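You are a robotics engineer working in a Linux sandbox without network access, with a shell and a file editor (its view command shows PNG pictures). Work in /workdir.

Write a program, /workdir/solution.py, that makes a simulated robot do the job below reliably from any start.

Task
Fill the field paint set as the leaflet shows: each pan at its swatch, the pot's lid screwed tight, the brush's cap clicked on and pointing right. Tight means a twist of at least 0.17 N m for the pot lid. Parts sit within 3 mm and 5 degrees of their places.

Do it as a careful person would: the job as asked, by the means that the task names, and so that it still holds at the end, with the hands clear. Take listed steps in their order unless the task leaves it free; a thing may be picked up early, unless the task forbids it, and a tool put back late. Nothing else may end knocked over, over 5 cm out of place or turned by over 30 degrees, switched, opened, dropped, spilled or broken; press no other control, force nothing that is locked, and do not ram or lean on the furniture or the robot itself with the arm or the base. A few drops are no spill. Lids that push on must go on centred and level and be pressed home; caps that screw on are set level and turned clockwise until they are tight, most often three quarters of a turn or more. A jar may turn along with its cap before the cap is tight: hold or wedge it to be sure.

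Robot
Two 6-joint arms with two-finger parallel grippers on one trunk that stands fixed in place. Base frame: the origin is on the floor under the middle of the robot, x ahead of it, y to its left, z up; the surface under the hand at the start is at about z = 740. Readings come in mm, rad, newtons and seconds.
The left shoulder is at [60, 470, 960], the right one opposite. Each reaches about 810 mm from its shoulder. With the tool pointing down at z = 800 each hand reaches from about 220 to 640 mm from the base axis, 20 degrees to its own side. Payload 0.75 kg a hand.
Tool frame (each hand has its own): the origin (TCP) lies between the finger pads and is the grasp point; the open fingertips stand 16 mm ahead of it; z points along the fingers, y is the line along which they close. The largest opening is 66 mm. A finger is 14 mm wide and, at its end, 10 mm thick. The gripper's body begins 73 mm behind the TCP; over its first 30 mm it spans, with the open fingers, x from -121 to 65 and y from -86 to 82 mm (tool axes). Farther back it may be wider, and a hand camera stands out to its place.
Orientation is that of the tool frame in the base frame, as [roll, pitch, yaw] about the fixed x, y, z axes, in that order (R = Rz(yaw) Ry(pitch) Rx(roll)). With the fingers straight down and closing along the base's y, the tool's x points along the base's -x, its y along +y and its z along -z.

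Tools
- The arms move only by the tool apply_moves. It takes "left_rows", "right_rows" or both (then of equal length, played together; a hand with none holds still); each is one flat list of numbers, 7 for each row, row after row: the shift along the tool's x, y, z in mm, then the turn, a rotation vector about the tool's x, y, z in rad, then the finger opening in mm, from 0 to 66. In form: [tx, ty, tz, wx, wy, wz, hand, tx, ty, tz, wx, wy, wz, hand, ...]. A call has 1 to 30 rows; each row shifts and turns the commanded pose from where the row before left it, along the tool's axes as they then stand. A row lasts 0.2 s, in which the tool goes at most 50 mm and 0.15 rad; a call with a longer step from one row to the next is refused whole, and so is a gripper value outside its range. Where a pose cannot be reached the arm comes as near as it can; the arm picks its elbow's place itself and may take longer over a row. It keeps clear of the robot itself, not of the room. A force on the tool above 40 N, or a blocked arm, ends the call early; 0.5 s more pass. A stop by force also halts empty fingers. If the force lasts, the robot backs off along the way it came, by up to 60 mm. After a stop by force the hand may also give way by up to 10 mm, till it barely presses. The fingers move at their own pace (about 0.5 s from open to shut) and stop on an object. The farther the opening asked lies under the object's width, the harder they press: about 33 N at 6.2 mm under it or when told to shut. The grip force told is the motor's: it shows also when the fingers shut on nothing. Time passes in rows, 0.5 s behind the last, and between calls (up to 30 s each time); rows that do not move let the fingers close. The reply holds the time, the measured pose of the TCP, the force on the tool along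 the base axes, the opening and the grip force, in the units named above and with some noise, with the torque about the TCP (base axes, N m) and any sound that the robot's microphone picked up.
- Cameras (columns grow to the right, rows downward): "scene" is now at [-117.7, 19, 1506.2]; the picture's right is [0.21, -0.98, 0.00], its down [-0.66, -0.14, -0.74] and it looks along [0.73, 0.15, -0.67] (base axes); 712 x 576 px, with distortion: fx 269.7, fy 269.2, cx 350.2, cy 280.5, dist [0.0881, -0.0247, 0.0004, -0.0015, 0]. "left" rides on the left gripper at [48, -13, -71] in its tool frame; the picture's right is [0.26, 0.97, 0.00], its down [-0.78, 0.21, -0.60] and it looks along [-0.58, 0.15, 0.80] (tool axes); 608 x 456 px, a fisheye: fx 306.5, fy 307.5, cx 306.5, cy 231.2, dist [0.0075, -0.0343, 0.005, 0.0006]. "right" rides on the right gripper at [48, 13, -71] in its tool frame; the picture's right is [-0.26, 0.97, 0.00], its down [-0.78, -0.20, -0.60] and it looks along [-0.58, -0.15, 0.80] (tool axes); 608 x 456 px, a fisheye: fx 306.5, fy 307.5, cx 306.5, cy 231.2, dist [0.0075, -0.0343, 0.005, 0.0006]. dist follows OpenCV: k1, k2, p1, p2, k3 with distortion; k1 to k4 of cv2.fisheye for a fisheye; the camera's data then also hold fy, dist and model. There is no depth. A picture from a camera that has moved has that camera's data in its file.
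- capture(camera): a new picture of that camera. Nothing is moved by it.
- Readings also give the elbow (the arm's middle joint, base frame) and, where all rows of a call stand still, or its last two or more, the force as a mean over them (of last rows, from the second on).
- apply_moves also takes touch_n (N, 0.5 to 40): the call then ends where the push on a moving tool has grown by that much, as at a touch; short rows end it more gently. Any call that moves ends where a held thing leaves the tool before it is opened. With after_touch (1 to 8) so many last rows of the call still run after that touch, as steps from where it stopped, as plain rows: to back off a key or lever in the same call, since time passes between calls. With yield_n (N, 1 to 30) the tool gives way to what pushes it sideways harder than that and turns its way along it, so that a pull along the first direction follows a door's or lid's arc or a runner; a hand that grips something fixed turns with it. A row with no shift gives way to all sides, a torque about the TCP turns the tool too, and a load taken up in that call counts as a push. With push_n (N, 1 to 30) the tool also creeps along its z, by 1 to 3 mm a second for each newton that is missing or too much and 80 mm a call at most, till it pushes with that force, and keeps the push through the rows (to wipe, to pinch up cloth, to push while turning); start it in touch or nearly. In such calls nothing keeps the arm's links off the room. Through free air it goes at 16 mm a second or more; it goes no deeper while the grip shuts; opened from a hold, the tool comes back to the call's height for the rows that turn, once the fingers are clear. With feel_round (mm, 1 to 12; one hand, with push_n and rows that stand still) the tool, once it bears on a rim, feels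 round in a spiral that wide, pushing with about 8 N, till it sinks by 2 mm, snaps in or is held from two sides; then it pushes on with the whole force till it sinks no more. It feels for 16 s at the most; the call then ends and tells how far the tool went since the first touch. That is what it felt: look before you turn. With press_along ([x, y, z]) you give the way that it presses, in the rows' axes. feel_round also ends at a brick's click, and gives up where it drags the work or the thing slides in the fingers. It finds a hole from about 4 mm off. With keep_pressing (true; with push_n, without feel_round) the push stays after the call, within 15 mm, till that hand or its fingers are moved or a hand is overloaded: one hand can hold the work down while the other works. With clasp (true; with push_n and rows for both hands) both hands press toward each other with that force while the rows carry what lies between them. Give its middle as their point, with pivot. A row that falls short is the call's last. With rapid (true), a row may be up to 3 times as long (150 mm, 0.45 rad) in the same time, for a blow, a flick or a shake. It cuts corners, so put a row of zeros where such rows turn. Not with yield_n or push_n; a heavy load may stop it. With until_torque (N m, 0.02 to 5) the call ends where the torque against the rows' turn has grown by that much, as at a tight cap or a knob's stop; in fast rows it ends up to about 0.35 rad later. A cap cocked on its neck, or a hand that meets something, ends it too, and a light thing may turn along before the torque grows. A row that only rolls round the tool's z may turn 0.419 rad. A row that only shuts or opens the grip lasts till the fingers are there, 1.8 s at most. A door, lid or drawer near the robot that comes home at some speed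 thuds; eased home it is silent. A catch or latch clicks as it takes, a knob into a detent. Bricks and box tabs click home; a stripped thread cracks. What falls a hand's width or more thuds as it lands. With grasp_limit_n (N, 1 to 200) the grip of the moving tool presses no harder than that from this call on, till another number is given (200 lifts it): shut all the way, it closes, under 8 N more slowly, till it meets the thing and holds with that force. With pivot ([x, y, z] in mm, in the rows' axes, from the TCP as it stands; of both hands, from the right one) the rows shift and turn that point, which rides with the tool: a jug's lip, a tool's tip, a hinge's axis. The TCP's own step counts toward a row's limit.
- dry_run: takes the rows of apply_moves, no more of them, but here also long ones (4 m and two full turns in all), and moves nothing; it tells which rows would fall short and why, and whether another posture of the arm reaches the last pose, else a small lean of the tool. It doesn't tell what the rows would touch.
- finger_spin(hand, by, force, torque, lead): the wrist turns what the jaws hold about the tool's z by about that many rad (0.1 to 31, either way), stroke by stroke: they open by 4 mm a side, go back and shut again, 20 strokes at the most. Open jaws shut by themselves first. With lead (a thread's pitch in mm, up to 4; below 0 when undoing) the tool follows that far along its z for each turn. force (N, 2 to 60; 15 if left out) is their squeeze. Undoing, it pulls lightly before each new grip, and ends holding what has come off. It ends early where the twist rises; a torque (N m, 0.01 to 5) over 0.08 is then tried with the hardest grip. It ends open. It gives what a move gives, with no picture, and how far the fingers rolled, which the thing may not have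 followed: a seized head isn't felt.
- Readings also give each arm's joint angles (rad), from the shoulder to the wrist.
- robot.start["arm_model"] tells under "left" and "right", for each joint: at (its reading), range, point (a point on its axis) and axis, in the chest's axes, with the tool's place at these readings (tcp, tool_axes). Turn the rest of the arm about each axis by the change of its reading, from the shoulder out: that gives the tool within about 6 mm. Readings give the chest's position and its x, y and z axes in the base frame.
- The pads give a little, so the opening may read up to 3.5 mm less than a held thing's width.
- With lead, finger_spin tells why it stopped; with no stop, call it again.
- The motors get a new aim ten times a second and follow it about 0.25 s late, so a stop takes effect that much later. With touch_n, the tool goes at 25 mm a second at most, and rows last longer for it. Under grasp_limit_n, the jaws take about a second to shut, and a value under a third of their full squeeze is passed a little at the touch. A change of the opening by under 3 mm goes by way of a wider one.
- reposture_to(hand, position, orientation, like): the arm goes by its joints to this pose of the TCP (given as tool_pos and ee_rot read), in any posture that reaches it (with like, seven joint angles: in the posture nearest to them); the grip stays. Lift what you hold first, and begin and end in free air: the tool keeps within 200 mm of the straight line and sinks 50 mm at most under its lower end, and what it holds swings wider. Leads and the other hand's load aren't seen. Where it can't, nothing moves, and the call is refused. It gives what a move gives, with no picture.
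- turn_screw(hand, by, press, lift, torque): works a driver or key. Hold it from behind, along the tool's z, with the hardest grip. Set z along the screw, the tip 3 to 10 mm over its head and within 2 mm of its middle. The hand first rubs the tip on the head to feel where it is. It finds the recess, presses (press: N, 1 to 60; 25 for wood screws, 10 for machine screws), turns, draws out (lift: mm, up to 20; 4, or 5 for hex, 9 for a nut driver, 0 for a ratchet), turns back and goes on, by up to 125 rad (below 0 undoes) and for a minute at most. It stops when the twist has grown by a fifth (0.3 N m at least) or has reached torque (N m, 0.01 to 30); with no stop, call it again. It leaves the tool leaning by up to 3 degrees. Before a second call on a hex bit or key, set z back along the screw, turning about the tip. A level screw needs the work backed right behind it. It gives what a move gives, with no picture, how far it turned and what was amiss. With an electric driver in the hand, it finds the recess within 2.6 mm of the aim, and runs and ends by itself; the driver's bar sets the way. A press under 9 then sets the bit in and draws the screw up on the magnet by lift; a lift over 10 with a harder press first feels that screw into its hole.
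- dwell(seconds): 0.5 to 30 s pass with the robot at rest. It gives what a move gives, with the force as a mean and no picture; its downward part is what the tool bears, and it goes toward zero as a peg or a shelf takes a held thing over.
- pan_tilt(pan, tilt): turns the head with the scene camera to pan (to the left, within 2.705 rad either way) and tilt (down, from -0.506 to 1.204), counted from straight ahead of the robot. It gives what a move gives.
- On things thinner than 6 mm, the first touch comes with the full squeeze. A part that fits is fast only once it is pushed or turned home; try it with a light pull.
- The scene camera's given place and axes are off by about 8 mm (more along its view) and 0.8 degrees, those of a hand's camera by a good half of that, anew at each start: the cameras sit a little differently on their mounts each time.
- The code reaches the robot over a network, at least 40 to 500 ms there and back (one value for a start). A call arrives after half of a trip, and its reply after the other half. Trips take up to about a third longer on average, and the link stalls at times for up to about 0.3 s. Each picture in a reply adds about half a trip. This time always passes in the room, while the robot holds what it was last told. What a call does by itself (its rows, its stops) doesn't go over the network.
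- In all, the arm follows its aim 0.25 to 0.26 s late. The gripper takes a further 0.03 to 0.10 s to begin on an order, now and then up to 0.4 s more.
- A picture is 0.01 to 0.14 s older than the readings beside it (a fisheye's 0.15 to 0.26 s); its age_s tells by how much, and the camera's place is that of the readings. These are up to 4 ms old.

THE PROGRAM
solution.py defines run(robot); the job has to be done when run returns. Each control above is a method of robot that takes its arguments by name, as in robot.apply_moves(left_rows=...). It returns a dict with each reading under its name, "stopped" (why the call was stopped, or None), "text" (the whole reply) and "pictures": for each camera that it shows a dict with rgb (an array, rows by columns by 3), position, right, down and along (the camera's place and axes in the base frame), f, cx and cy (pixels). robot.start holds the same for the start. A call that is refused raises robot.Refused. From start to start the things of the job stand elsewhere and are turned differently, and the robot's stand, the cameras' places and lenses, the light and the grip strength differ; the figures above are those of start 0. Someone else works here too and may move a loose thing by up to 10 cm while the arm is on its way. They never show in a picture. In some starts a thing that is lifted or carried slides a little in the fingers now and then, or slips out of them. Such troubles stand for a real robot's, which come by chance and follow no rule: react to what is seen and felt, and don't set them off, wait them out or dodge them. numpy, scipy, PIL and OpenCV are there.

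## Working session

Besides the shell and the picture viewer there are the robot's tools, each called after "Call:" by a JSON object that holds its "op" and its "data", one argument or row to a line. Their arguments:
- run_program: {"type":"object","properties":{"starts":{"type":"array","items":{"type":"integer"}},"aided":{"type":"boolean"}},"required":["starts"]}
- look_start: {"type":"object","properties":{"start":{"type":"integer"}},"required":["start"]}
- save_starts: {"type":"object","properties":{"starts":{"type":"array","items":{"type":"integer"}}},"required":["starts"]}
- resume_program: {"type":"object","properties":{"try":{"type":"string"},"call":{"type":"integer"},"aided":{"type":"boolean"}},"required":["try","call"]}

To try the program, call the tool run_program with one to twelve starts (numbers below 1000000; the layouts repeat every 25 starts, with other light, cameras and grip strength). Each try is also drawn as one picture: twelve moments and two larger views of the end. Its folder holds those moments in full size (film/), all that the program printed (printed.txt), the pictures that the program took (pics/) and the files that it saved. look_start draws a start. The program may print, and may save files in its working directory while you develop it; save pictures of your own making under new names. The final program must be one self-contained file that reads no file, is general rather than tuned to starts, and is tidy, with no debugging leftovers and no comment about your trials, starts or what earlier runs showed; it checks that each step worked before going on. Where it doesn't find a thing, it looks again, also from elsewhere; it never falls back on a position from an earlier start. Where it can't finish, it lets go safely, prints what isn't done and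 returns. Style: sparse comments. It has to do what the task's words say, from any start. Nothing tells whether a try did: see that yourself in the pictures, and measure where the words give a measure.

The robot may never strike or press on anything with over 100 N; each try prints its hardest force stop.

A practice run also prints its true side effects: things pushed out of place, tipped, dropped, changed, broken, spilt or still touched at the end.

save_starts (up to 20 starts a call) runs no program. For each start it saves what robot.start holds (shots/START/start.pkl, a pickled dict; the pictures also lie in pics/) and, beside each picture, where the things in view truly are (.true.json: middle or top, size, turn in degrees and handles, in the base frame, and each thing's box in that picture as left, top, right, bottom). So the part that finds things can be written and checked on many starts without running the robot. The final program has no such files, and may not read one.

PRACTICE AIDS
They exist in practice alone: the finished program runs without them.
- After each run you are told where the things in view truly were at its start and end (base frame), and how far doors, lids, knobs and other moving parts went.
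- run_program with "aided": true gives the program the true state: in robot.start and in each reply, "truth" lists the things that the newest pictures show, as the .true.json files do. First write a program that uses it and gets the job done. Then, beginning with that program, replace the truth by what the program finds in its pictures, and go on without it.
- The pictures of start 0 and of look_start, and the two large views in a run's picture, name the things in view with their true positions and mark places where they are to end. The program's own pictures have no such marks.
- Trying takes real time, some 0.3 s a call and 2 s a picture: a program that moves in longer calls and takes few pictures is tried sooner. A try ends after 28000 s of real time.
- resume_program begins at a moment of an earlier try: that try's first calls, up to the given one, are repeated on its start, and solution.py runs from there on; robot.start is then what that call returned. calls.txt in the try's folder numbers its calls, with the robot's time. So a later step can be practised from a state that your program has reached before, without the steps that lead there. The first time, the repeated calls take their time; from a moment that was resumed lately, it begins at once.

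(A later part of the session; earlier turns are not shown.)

```bash
cd /workdir/dev && wc -l src/*.py && cat src/a_geometry.py src/b_view.py src/c_arm.py
```

```text
   97 src/a_geometry.py
  195 src/b_view.py
  261 src/c_arm.py
  159 src/d_base.py
  444 src/e_things.py
  150 src/f_scene.py
  512 src/g_job.py
 1818 total
"""Fills the field paint set: pans, eraser, mixing plate, pot and lid, brush and cap.

Lengths are in mm and poses are 4x4 matrices in the robot's base frame. A hand's pose is that
of its fingertips, and a thing's pose is that of its middle.
"""
from functools import cached_property
from itertools import product

import cv2
import numpy as np
from scipy.optimize import least_squares
from scipy.spatial.transform import Rotation

DEG = np.pi / 180
UP = np.array([0.0, 0.0, 1.0])
TABLE_Z, MAT_Z, BASE_Z = 740.0, 751.0, 769.0
FIELD = (190.0, 700.0), (-480.0, 520.0)


def say(*a): pass  #dev
def note(*a, **k): pass  #dev
class Trouble(Exception):
    """A step did not go as meant."""


# ---------------------------------------------------------------- geometry

def turn(vector):
    return Rotation.from_rotvec(vector).as_matrix()


def rotvec(matrix):
    return Rotation.from_matrix(matrix[..., :3, :3]).as_rotvec()


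def frame(position=(0, 0, 0), rotation=np.eye(3)):
    pose = np.eye(4)
    pose[:3, :3], pose[:3, 3] = rotation, position
    return pose


def flat(x, y, z, yaw=0.0):
    return frame((x, y, z), turn(UP * yaw))


def shifted(pose, shift):
    return frame(pose[:3, 3] + shift, pose[:3, :3])


def raised(pose, height):
    return shifted(pose, UP * height)


def carry(pose, points):
    return np.asarray(points, float) @ pose[:3, :3].T + pose[:3, 3]


def yaw_of(pose):
    return np.arctan2(pose[1, 0] - pose[0, 1], pose[0, 0] + pose[1, 1])


def tilt_of(pose):
    return np.arccos(np.clip(pose[2, 2], -1, 1))


def slant(hands):
    """How far fingers point from straight down."""
    return np.arccos(np.clip(-hands[..., 2, 2], -1, 1))


def wrap(angle, period=2 * np.pi):
    return (angle + period / 2) % period - period / 2


def unit(vector):
    return vector / (np.linalg.norm(vector, axis=-1, keepdims=True) + 1e-12)


def apart(a, b):
    return np.linalg.norm(a[:2, 3] - b[:2, 3])


def alike(a, b, distance, angle):
    return norm(a[:3, 3] - b[:3, 3]) < distance and norm(rotvec(inv(a) @ b)) < angle


def pointing(heading, lean=0.0, roll=0.0):
    """Fingers down with the camera looking toward heading; a lean swings the tips that way."""
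    return Rotation.from_euler('xyz', [roll, -lean, heading]).as_matrix() @ np.diag([-1.0, 1, -1])


def corners(size):
    return np.array(list(product((-0.5, 0.5), repeat=3))) * size


inv = np.linalg.inv
norm = np.linalg.norm


# ---------------------------------------------------------------- pictures and edge fitting

ANY, BRIGHTER, DARKER = np.zeros(3), np.full(3, 1 / 3), np.full(3, -1 / 3)


class View:
    """A hand camera's fisheye picture with the camera's pose."""

    def __init__(self, picture, pose):
        self.image = picture['rgb'].astype(np.float32)
        self.focal = np.array([picture['f'], picture['fy']])
        self.centre = np.array([picture['cx'], picture['cy']])
        self.dist = np.r_[picture['dist'][::-1], 1]
        self.pose = pose
        lit = np.zeros(self.image.shape[:2], np.uint8)
        cv2.fillConvexPoly(lit, cv2.convexHull(cv2.findNonZero((self.image.max(2) > 25).astype(np.uint8))), 1)
        self.free = self.lit = cv2.erode(lit, np.ones((9, 9)), borderValue=0)

    @property
    def eye(self):
        return self.pose[:3, 3]

    @cached_property
    def brightness(self):
        return np.percentile(self.image.max(2)[self.free > 0], 80) / 255

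    @cached_property
    def paints(self):
        return paint_masks(self.image)

    def project(self, points):
        local = (np.asarray(points, float) - self.eye) @ self.pose[:3, :3]
        radius = np.hypot(local[..., 0], local[..., 1]) + 1e-9
        angle = np.minimum(np.arctan2(radius, local[..., 2]), 1.5)
        scale = angle * np.polyval(self.dist, angle ** 2) / radius
        return local[..., :2] * scale[..., None] * self.focal + self.centre

    def rays(self, pixels):
        plane = (np.asarray(pixels, float) - self.centre) / self.focal
        angle = radius = norm(plane, axis=-1, keepdims=True)
        for _ in range(8):
            angle = radius / np.polyval(self.dist, angle ** 2)
        return np.concatenate([unit(plane) * np.sin(angle), np.cos(angle)], -1) @ self.pose[:3, :3].T

    def on_level(self, pixels, z):
        rays = self.rays(pixels)
        return self.eye + rays * (z - self.eye[2]) / np.minimum(rays[..., 2:], -0.02)

    def covers(self, points):
        """Whether points lie in the working field and are seen from near and from above."""
        points = np.atleast_2d(points)
        back = self.eye - points
        within = np.all([(points[..., i] > low) & (points[..., i] < high) for i, (low, high) in enumerate(FIELD)], 0)
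        return (within & (norm(back, axis=-1) < 310) & (unit(back)[..., 2] > 0.5)
                & (sample(self.lit, self.project(points), cv2.INTER_NEAREST) > 0))

    def without(self, solids, margin=2):
        """The mask of free pixels less the outlines of these convex solids."""
        free = self.free.copy()
        for points in solids:
            between = (points[:, None] + points[None]).reshape(-1, 3) / 2
            hull = cv2.convexHull(self.project(between).round().astype(np.int32))
            cv2.fillConvexPoly(free, hull, 0)
            cv2.polylines(free, [hull], True, 0, 2 * margin + 1)
        return free


def sample(image, pixels, mode=cv2.INTER_LINEAR):
    grid = np.asarray(pixels, np.float32)
    values = cv2.remap(image, grid.reshape(len(grid), -1, 2), None, mode)
    return values.reshape(grid.shape[:-1] + image.shape[2:])


def line(a, b, change=ANY, step=3.0, trim=1.5):
    """Edge points: place, direction, and the change of colour from the edge's left to its right."""
    a, b = np.array(a, float), np.array(b, float)
    length, way = norm(b - a), unit(b - a)
    along = np.linspace(trim, length - trim, max(2, round(length / step)))
    return np.c_[a + along[:, None] * way, np.tile(np.r_[way, change], (len(along), 1))]


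def rectangle(x, y, z, width, length, change=ANY, step=3.0, trim=1.5):
    ends = [(x + a * width / 2, y + b * length / 2, z) for a, b in ((-1, -1), (1, -1), (1, 1), (-1, 1))]
    return np.vstack([line(ends[i - 1], ends[i], change, step, trim) for i in range(4)])


def ring(x, y, z, radius, change=ANY, count=48):
    angle = np.arange(count) * 2 * np.pi / count
    cos, sin, zero = np.cos(angle), np.sin(angle), np.zeros(count)
    return np.c_[x + radius * cos, y + radius * sin, z + zero, -sin, cos, zero, np.tile(change, (count, 1))]


def outline(points, eye, rounding=0.0, change=ANY, step=2.0):
    """Edge points round a convex solid as seen from eye, with the solid on their left."""
    rays = points - eye
    ahead = unit(rays.mean(0))
    across = unit(np.cross(ahead, (0.6, 0.8, 0.01)))
    plane = rays @ np.c_[across, np.cross(across, ahead)] / (rays @ ahead)[:, None]
    ends = points[cv2.convexHull(plane.astype(np.float32), returnPoints=False)[:, 0]]
    sides = np.roll(ends, -1, 0) - ends
    starts = np.r_[0, np.cumsum(norm(sides, axis=1))]
    along = np.arange(step / 2, starts[-1], step)
    side = np.searchsorted(starts, along) - 1
    way = unit(sides[side])
    place = ends[side] + way * (along - starts[side])[:, None]
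    return np.c_[place + rounding * unit(np.cross(way, eye - place)), way, np.tile(change, (len(way), 1))]


def drum(*levels, axis=2):
    """Points of a round solid with these (height, radius) pairs."""
    return np.roll(np.vstack([ring(0, 0, z, radius, count=36)[:, :3] for z, radius in levels]), axis - 2, 1)


def edge_pixels(view, edges, pose):
    pixels = view.project(carry(pose, edges[:, :3]))
    along = unit(view.project(carry(pose, edges[:, :3] + edges[:, 3:6])) - pixels)
    return pixels, along, along[:, ::-1] * [-1, 1]


def response(steps, change):
    signed = (steps * change).sum(-1)
    return np.where(change.any(-1), signed, norm(steps, axis=-1) / np.sqrt(3))


def find_edges(view, edges, pose, reach):
    """Where the picture shows each edge point, looking up to reach pixels across it."""
    pixels, along, across = edge_pixels(view, edges, pose)
    offsets = np.arange(-reach - 1.25, reach + 1.3, 0.5)
    grid = pixels[:, None] + across[:, None] * offsets[:, None]
    profile = sum(sample(view.image, grid + along[:, None] * side) for side in (-1.5, 0, 1.5)) / 3
    steps = response(profile[:, 3:] - profile[:, :-3], edges[:, None, 6:])
    offsets = offsets[1:-4] + 0.75
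    before, here, after = steps[:, :-2], steps[:, 1:-1], steps[:, 2:]
    peaks = here * ((here >= before) & (here > after))
    best = (np.minimum(peaks, 30 + peaks / 4) * np.exp(-(offsets / (reach + 1)) ** 2)).argmax(1)
    pick = np.arange(len(edges)), best
    bend = np.minimum(before[pick] - 2 * here[pick] + after[pick], -1e-6)
    offset = offsets[best] + 0.25 * np.clip((before[pick] - after[pick]) / bend, -1, 1)
    return pixels + across * offset[:, None], across, peaks[pick]


def pose_jacobian(view, points, pose):
    """Pixels moved for a shift along, and a turn about, each of the pose's own axes."""
    pixels = view.project(carry(pose, points))
    moves = [np.tile(axis, (len(points), 1)) for axis in np.eye(3)] + [np.cross(axis, points) for axis in np.eye(3)]
    return np.stack([(view.project(carry(pose, points + move * 1e-3)) - pixels) * 1e3 for move in moves], -1)


class Fit:
    """The pose at which a model's edges lie best on a picture, held to a prior by spread."""

    def __init__(self, view, model, prior, spread, reaches, free=None, start=None, faint=4.0):
        free = view.free if free is None else free
        stiffness = np.diag(0.7 / np.square(spread))
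        self.pose = prior if start is None else start
        self.seen = self.share = self.support = self.quality = 0.0
        for reach in reaches:
            edges = model(carry(inv(self.pose), view.eye))
            seen = sample(free, view.project(carry(self.pose, edges[:, :3])), cv2.INTER_NEAREST) > 0
            edges = edges[seen]
            if len(edges) < 6:
                return
            found, across, strength = find_edges(view, edges, self.pose, reach)
            trust = np.clip(strength / faint - 0.7, 0, 1)
            slope = np.einsum('ni,nij->nj', across, pose_jacobian(view, edges[:, :3], self.pose))
            for scale in (reach / 2, reach / 3, reach / 5, reach / 6):
                miss = ((found - view.project(carry(self.pose, edges[:, :3]))) * across).sum(1)
                weight = trust / (1 + (miss / (scale + 0.2)) ** 2)
                back = inv(self.pose) @ prior
                normal = slope.T @ (slope * weight[:, None]) + stiffness
                step = np.linalg.solve(normal, slope.T @ (weight * miss) + stiffness @ np.r_[back[:3, 3], rotvec(back)])
                self.pose = self.pose @ frame(step[:3], turn(step[3:]))
        good = (np.abs(miss) < 0.9) & (strength > faint)
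        self.seen, self.share, self.support = seen.mean(), good.mean(), good.sum()
        self.quality = np.mean(trust / (1 + (miss / 0.7) ** 2))
        self.edges, self.good, self.miss, self.found = edges, good, miss, found  #dev


def sweep(view, edges, pose, moves, free=None, blur=1.5, cap=12.0):
    """Scores small moves of a pose (rows of shift and turn) by the picture's slopes on the edges."""
    free = view.free if free is None else free
    smooth = cv2.GaussianBlur(view.image, (0, 0), blur)
    slopes = [cv2.Sobel(smooth, -1, *order, scale=blur / 4) * free[..., None] for order in ((1, 0), (0, 1))]
    pixels, _, across = edge_pixels(view, edges, pose)
    grid = pixels[:, None] + np.einsum('nij,mj->nmi', pose_jacobian(view, edges[:, :3], pose), moves)
    steps = sum(sample(slopes[i], grid) * across[:, i, None, None] for i in (0, 1))
    return np.clip(response(steps, edges[:, None, 6:]), 0, cap).mean(0)


def grid_of(**spans):
    """All moves made of the given values of x, y, z and yaw."""
    axes = [spans.get(name, [0]) for name in ('x', 'y', 'z', 'roll', 'pitch', 'yaw')]
    return np.stack(np.meshgrid(*axes), -1).reshape(-1, 6).astype(float)


# ---------------------------------------------------------------- arms

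TIP = frame((2.7, 0, 16.5))
OPEN = 66.0
FINGER = [np.array([(-5, 0, 0), (5, 0, 0), (-5, 2, 0), (5, 2, 0),
                    (-19, 3, -40), (13.5, 3, -40), (-19, 18, -40), (13.5, 18, -40)], float),
          np.array([(-18, 3, -38), (13, 3, -38), (-18, 24, -38), (14, 24, -38), (18, 30, -46),
                    (-30, 6, -85), (22, 6, -85), (-30, 45, -85), (22, 45, -85)], float)]
SIGHT = np.array([-np.sin(18 * DEG), 0, np.cos(18 * DEG)])
JOINTS = [0, 1, 3, 4, 5, 6]
WRIST_TURN = 2.8


def fingers(width):
    """The fingers as convex solids in the hand's frame."""
    return [(part + (0, width / 2, 0)) * (1, side, 1) for side in (1, -1) for part in FINGER]


def finger_edges(width):
    y, edges = width / 2 + 0.14, []
    outline = np.array([(11.25, y + 14.07, -30), (4.92, y + 1.89, 0), (4.92, y, 0), (-4.92, y, 0), (-18.84, y + 3.72, -40)])
    for side in (1, -1):
        for i in (0, 2, 3):
            edges.append(line(*(outline[i:i + 2] * (1, side, 1)), BRIGHTER * side, step=2.0, trim=1.2))
    return np.vstack(edges)


class Chain:
    """An arm's kinematics, for many postures at once."""

    def __init__(self, model, chest):
        self.rest = np.array(model['at'])[JOINTS]
        self.range = np.array(model['range'])[JOINTS]
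        self.points = np.array(model['point'])[JOINTS] + chest
        self.axes = unit(np.array(model['axis'])[JOINTS])
        self.end = frame(np.array(model['tcp']) + chest, turn(rotvec(np.array(model['tool_axes']).T))) @ TIP
        self.shoulder = self.points[1]
        self.wrist = carry(inv(self.end), self.points[4])
        self.reach = norm(self.points[2] - self.points[1]) + norm(self.points[4] - self.points[2])

    def forward(self, q):
        q = np.atleast_2d(q)
        pose = np.tile(np.eye(4), (len(q), 1, 1))
        axes, points = [], []
        for i, (axis, point) in enumerate(zip(self.axes, self.points)):
            axes.append(pose[:, :3, :3] @ axis)
            points.append(pose[:, :3, :3] @ point + pose[:, :3, 3])
            cross, angle = np.cross(np.eye(3), axis), (q[:, i] - self.rest[i])[:, None, None]
            step = np.tile(np.eye(4), (len(q), 1, 1))
            step[:, :3, :3] += np.sin(angle) * cross + (1 - np.cos(angle)) * (cross @ cross)
            step[:, :3, 3] = point - step[:, :3, :3] @ point
            pose = pose @ step
        pose = pose @ self.end
        axes, points = np.stack(axes, 1), np.stack(points, 1)
        jacobian = np.concatenate([np.cross(axes, pose[:, None, :3, 3] - points), axes], 2)
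        return pose, jacobian.transpose(0, 2, 1)

    def pose(self, q):
        return self.forward(q)[0].reshape(np.shape(q)[:-1] + (4, 4))

    def solve(self, poses, seed):
        """Joint angles for the poses, and by how much each is missed."""
        goal = np.reshape(poses, (-1, 4, 4))
        q = np.broadcast_to(seed, (len(goal), 6)).copy()
        weight = np.array([1, 1, 1, 200, 200, 200.0])
        for _ in range(40):
            pose, jacobian = self.forward(q)
            miss = np.c_[goal[:, :3, 3] - pose[:, :3, 3], rotvec(goal[:, :3, :3] @ pose[:, :3, :3].transpose(0, 2, 1))] * weight
            if np.abs(miss).max() < 0.003:
                break
            slope = (jacobian * weight[:, None]).transpose(0, 2, 1)
            step = np.linalg.solve(slope @ slope.transpose(0, 2, 1) + 4 * np.eye(6), slope @ miss[..., None])[..., 0]
            q += step / np.maximum(1, np.abs(step).max(1, keepdims=True) / 0.3)
        return q.reshape(np.shape(poses)[:-2] + (6,)), np.abs(miss).max(1)

    def stretch(self, poses):
        wrist = poses[..., :3, :3] @ self.wrist + poses[..., :3, 3]
        return norm(wrist - self.shoulder, axis=-1)


class Arm:
    """Moves a hand to true poses, allowing for the joints' offsets and friction."""

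    def __init__(self, robot, side):
        self.robot, self.side = robot, side
        self.chain = Chain(robot.start['arm_model'][side], np.array(robot.start['chest position']).round())
        self.offset = np.zeros(6)
        self.way = np.zeros(6)
        self.opening, self.load = OPEN, None
        self.read(robot.start)
        self.outward = np.sign(self.chain.shoulder[1])
        self.home = frame((300, 420 * self.outward, 930), pointing(0))
        self.command, self.doubt = self.chain.pose(self.q + self.lag(self.q, self.way)), 1.0
        self.stated_mount = self.mount = inv(self.chain.pose(self.q)) @ self.stated(robot.start['pictures'][side])

    @staticmethod
    def stated(picture):
        axes = np.array([picture['right'], picture['down'], picture['along']]).T
        return frame(picture['position'], turn(rotvec(axes)))

    def read(self, reply):
        def get(name):
            return np.array(reply[f'{self.side}_{name}'], float)
        tool = frame(get('tool_pos'), Rotation.from_euler('xyz', get('ee_rot')).as_matrix())
        self.q = self.chain.solve(tool @ TIP, get('joint angles')[JOINTS])[0]
        self.width = float(get('gripper_width'))
        self.force = np.array(reply.get(f'{self.side}_mean force', get('ft_force')), float)
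        self.moment = get('moment')
        self.stopped, self.text = reply['stopped'], reply['text']
        self.reply = reply  #dev

    @property
    def pose(self):
        return self.chain.pose(self.q + self.offset)

    @property
    def holding(self):
        return self.width > self.opening + 2

    def lag(self, q, way):
        """How far each joint's command leads the joint while it moves the given way."""
        pose, jacobian = (value[0] for value in self.chain.forward(q))
        load = -(jacobian[2, 1] - 130 * np.cross(jacobian[3:, 1], pose[:3, 2])[2]) / 500
        sag = np.array([0, 2.4 - 29.1 * load, -4.5, 0, -1.3, 0])
        return (sag + np.array([2.2, 10 + 10.4 * load, 6, 2.5, 4, 3.3]) * way) * 1e-3

    def postures(self, poses):
        """True joint angles for the poses, with NaN where one is out of comfortable reach."""
        poses = np.reshape(poses, (-1, 4, 4))
        q = np.full((len(poses), 6), np.nan)
        near = self.chain.stretch(poses) < self.chain.reach - 7
        if near.any():
            q[near], miss = self.chain.solve(poses[near], self.chain.rest)
            q[:, 5] = wrap(q[:, 5])
            read = q[near] - self.offset
            inside = (read > self.chain.range[:, 0] + 0.08) & (read < self.chain.range[:, 1] - 0.08)
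            fine = (miss < 0.1) & inside.all(1) & (np.abs(read[:, 3]) < 1.7) & (read[:, 4] > 0.3) & (read[:, 2] > 0.12)
            q[np.flatnonzero(near)[~fine]] = np.nan
        return q

    def reaches(self, *poses):
        return not np.isnan(self.postures(np.array(poses))).any()

    def detour(self, poses):
        """A small cost for the way from here to each pose."""
        pose = self.pose
        way = norm(poses[:, :3, 3] - pose[:3, 3], axis=1) + 150 * norm(rotvec(inv(pose) @ poses), axis=1)
        return 2.5 * way / (way + 30) + way / 1000

    def path(self, q, goal, pace):
        """Joint angles from q to a pose: the wrist goes straight and the fingertips rise evenly."""
        start = self.chain.pose(q)
        end = self.chain.solve(goal, q)[0] if alike(start, goal, 45, 0.2) else self.postures(goal)[0]
        if np.isnan(end).any():
            raise Trouble(f'the {self.side} hand cannot reach {goal[:3, 3].round()}')
        rows = max(norm(goal[:3, 3] - start[:3, 3]) / pace, norm(rotvec(inv(start) @ goal)) / 0.14, abs(end - q)[5] / 0.16)
        ramp = min(3, int(2 * rows))
        speeds = np.r_[np.linspace(0, 1, ramp // 2 + 2)[1:-1], np.ones(max(1, int(rows))), np.linspace(1, 0, ramp + 2)[1:-1] ** 1.5]
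        share = (np.cumsum(speeds) / speeds.sum())[:, None]
        seeds = q + share * (end - q)
        poses = self.chain.pose(seeds)
        wrists = [carry(pose, self.chain.wrist) for pose in (start, goal)]
        poses[:, :3, 3] = wrists[0] + share * (wrists[1] - wrists[0]) - poses[:, :3, :3] @ self.chain.wrist
        poses[:, 2, 3] = start[2, 3] + share[:, 0] * (goal[2, 3] - start[2, 3])
        return self.chain.solve(poses, seeds)[0]

    def rows_to(self, command):
        step = inv(self.command @ inv(TIP)) @ command @ inv(TIP)
        count = int(max(norm(step[:3, 3]) / 49, norm(rotvec(step)) / 0.148)) + 1
        spin = rotvec(step) / count
        self.command = command
        return [[*(turn(-i * spin) @ step[:3, 3] / count), *spin, self.opening] for i in range(count)]

    def go(self, *steps, pace=36.0, last=None, rest=1, touching=False, **options):
        """Goes through poses; a number among them is a new opening of the fingers."""
        rows, q = [], self.q + self.offset
        first, start = self.q, self.pose  #dev
        for i, step in enumerate(steps):
            if np.isscalar(step):
                self.opening = float(np.clip(step, 0, OPEN))
                rows.append([0.0] * 6 + [self.opening])
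                continue
            for ahead in self.path(q, step, last if last and i == len(steps) - 1 else pace):
                self.way = np.clip(self.way + (ahead - q) / 1e-3, -1, 1)
                q = ahead
                rows += self.rows_to(self.chain.pose(q - self.offset + self.lag(q, self.way)))
        self.play(rows + [[0.0] * 6 + [self.opening]] * rest, **options)
        self.note('go', aim=q - self.offset, first=first, n=len(rows), options=options, touching=touching)  #dev
        if not (touching or self.stopped or np.isscalar(steps[-1])):
            self.learn_miss(self.chain.pose(q - self.offset))
        return self.stopped

    def learn_miss(self, aim):
        """Takes part of a free move's miss as an error in the believed command."""
        pose = self.chain.pose(self.q)
        self.command = frame(self.command[:3, 3] + self.doubt * (pose[:3, 3] - aim[:3, 3]),
                             turn(self.doubt * rotvec(pose @ inv(aim))) @ self.command[:3, :3])
        self.doubt = max(0.35, self.doubt / 1.7)

    def play(self, rows, **options):
        for i in range(0, len(rows), 30):
            self.read(self.robot.apply_moves(**{f'{self.side}_rows': np.ravel(rows[i:i + 30]).tolist()}, **options))
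            if self.stopped or 'push_n' in options:
                self.command, self.way, self.doubt = self.chain.pose(self.q), np.zeros(6), 1.0
            if self.stopped:
                break

    def roll(self, angle, step, rest=1, **options):
        """Turns the hand about the fingers' axis, clockwise as seen from behind it."""
        count = int(abs(angle) / step) + 1
        self.command = self.command @ inv(TIP) @ flat(0, 0, 0, angle) @ TIP
        self.play([[0, 0, 0, 0, 0, angle / count, self.opening]] * count + [[0.0] * 6 + [self.opening]] * rest, **options)

    def wound_back(self, pose):
        """The pose, rolled about the fingers' axis as far anticlockwise as the wrist allows."""
        q = self.chain.solve(pose, self.chain.rest)[0]
        q[5] = self.offset[5] - WRIST_TURN * np.sign(self.chain.axes[5] @ self.chain.end[:3, 2])
        return self.chain.pose(q)

    def facing(self, point, distance, rotation):
        return frame(point - rotation @ (self.mount[:3, 3] * (1, 0, 1) + distance * SIGHT), rotation)

    def viewpoint(self, point, distance, swing=0.0, lean=0.0, roll=0.0):
        """A pose in reach, as near to the one asked as may be, that has the point in clear view."""
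        out = point - self.chain.shoulder
        heading = np.arctan2(out[1], out[0])
        for more, share in product(np.arange(0, 56, 4) * DEG, (1, 0.6, 0.3)):
            pose = self.facing(point, distance, pointing(heading + swing * share, lean + more, roll))
            if self.chain.stretch(pose) < self.chain.reach - 20 and self.reaches(pose):
                return pose
        raise Trouble(f'the {self.side} hand cannot look at {point.round()}')

    def look(self):
        for _ in range(3):
            picture = self.robot.capture(camera=self.side)['pictures'][self.side]
            if norm((self.chain.pose(self.q) @ self.stated_mount)[:3, 3] - picture['position']) < 5:
                break
            self.read(self.robot.dwell(seconds=0.5))
        return self.view(picture, self.q, self.width)

    def view(self, picture, q, width):
        hand = self.chain.pose(q + self.offset)
        view = View(picture, hand @ self.mount)
        view.arm, view.picture, view.q, view.width, view.hand = self, picture, q, width, hand
        view.free = view.without([carry(hand, part) for part in fingers(width)], 3)
        return view

    def find_fingers(self, views):
        """Finds where the camera sits from the open fingers' outline, which all these views share."""
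        view = View(views[0].picture, self.stated_mount)
        view.image = np.minimum(np.max([v.image for v in views], 0), 170)
        edges = finger_edges(views[0].width)
        moves = grid_of(x=np.arange(-12, 12.1, 1), y=np.arange(-12, 12.1, 1), z=np.arange(-14, 14.1, 2))
        start = frame(moves[sweep(view, edges, np.eye(4), moves, blur=2.5, cap=30).argmax(), :3])
        fit = Fit(view, lambda eye: edges, np.eye(4), (5, 5, 7, 0.004, 0.004, 0.004), (9, 6, 4, 2, 2), start=start, faint=10)
        if fit.share < 0.6:
            raise Trouble(f'the {self.side} fingers were not made out')
        self.mount = inv(fit.pose) @ self.stated_mount
        return fit
```

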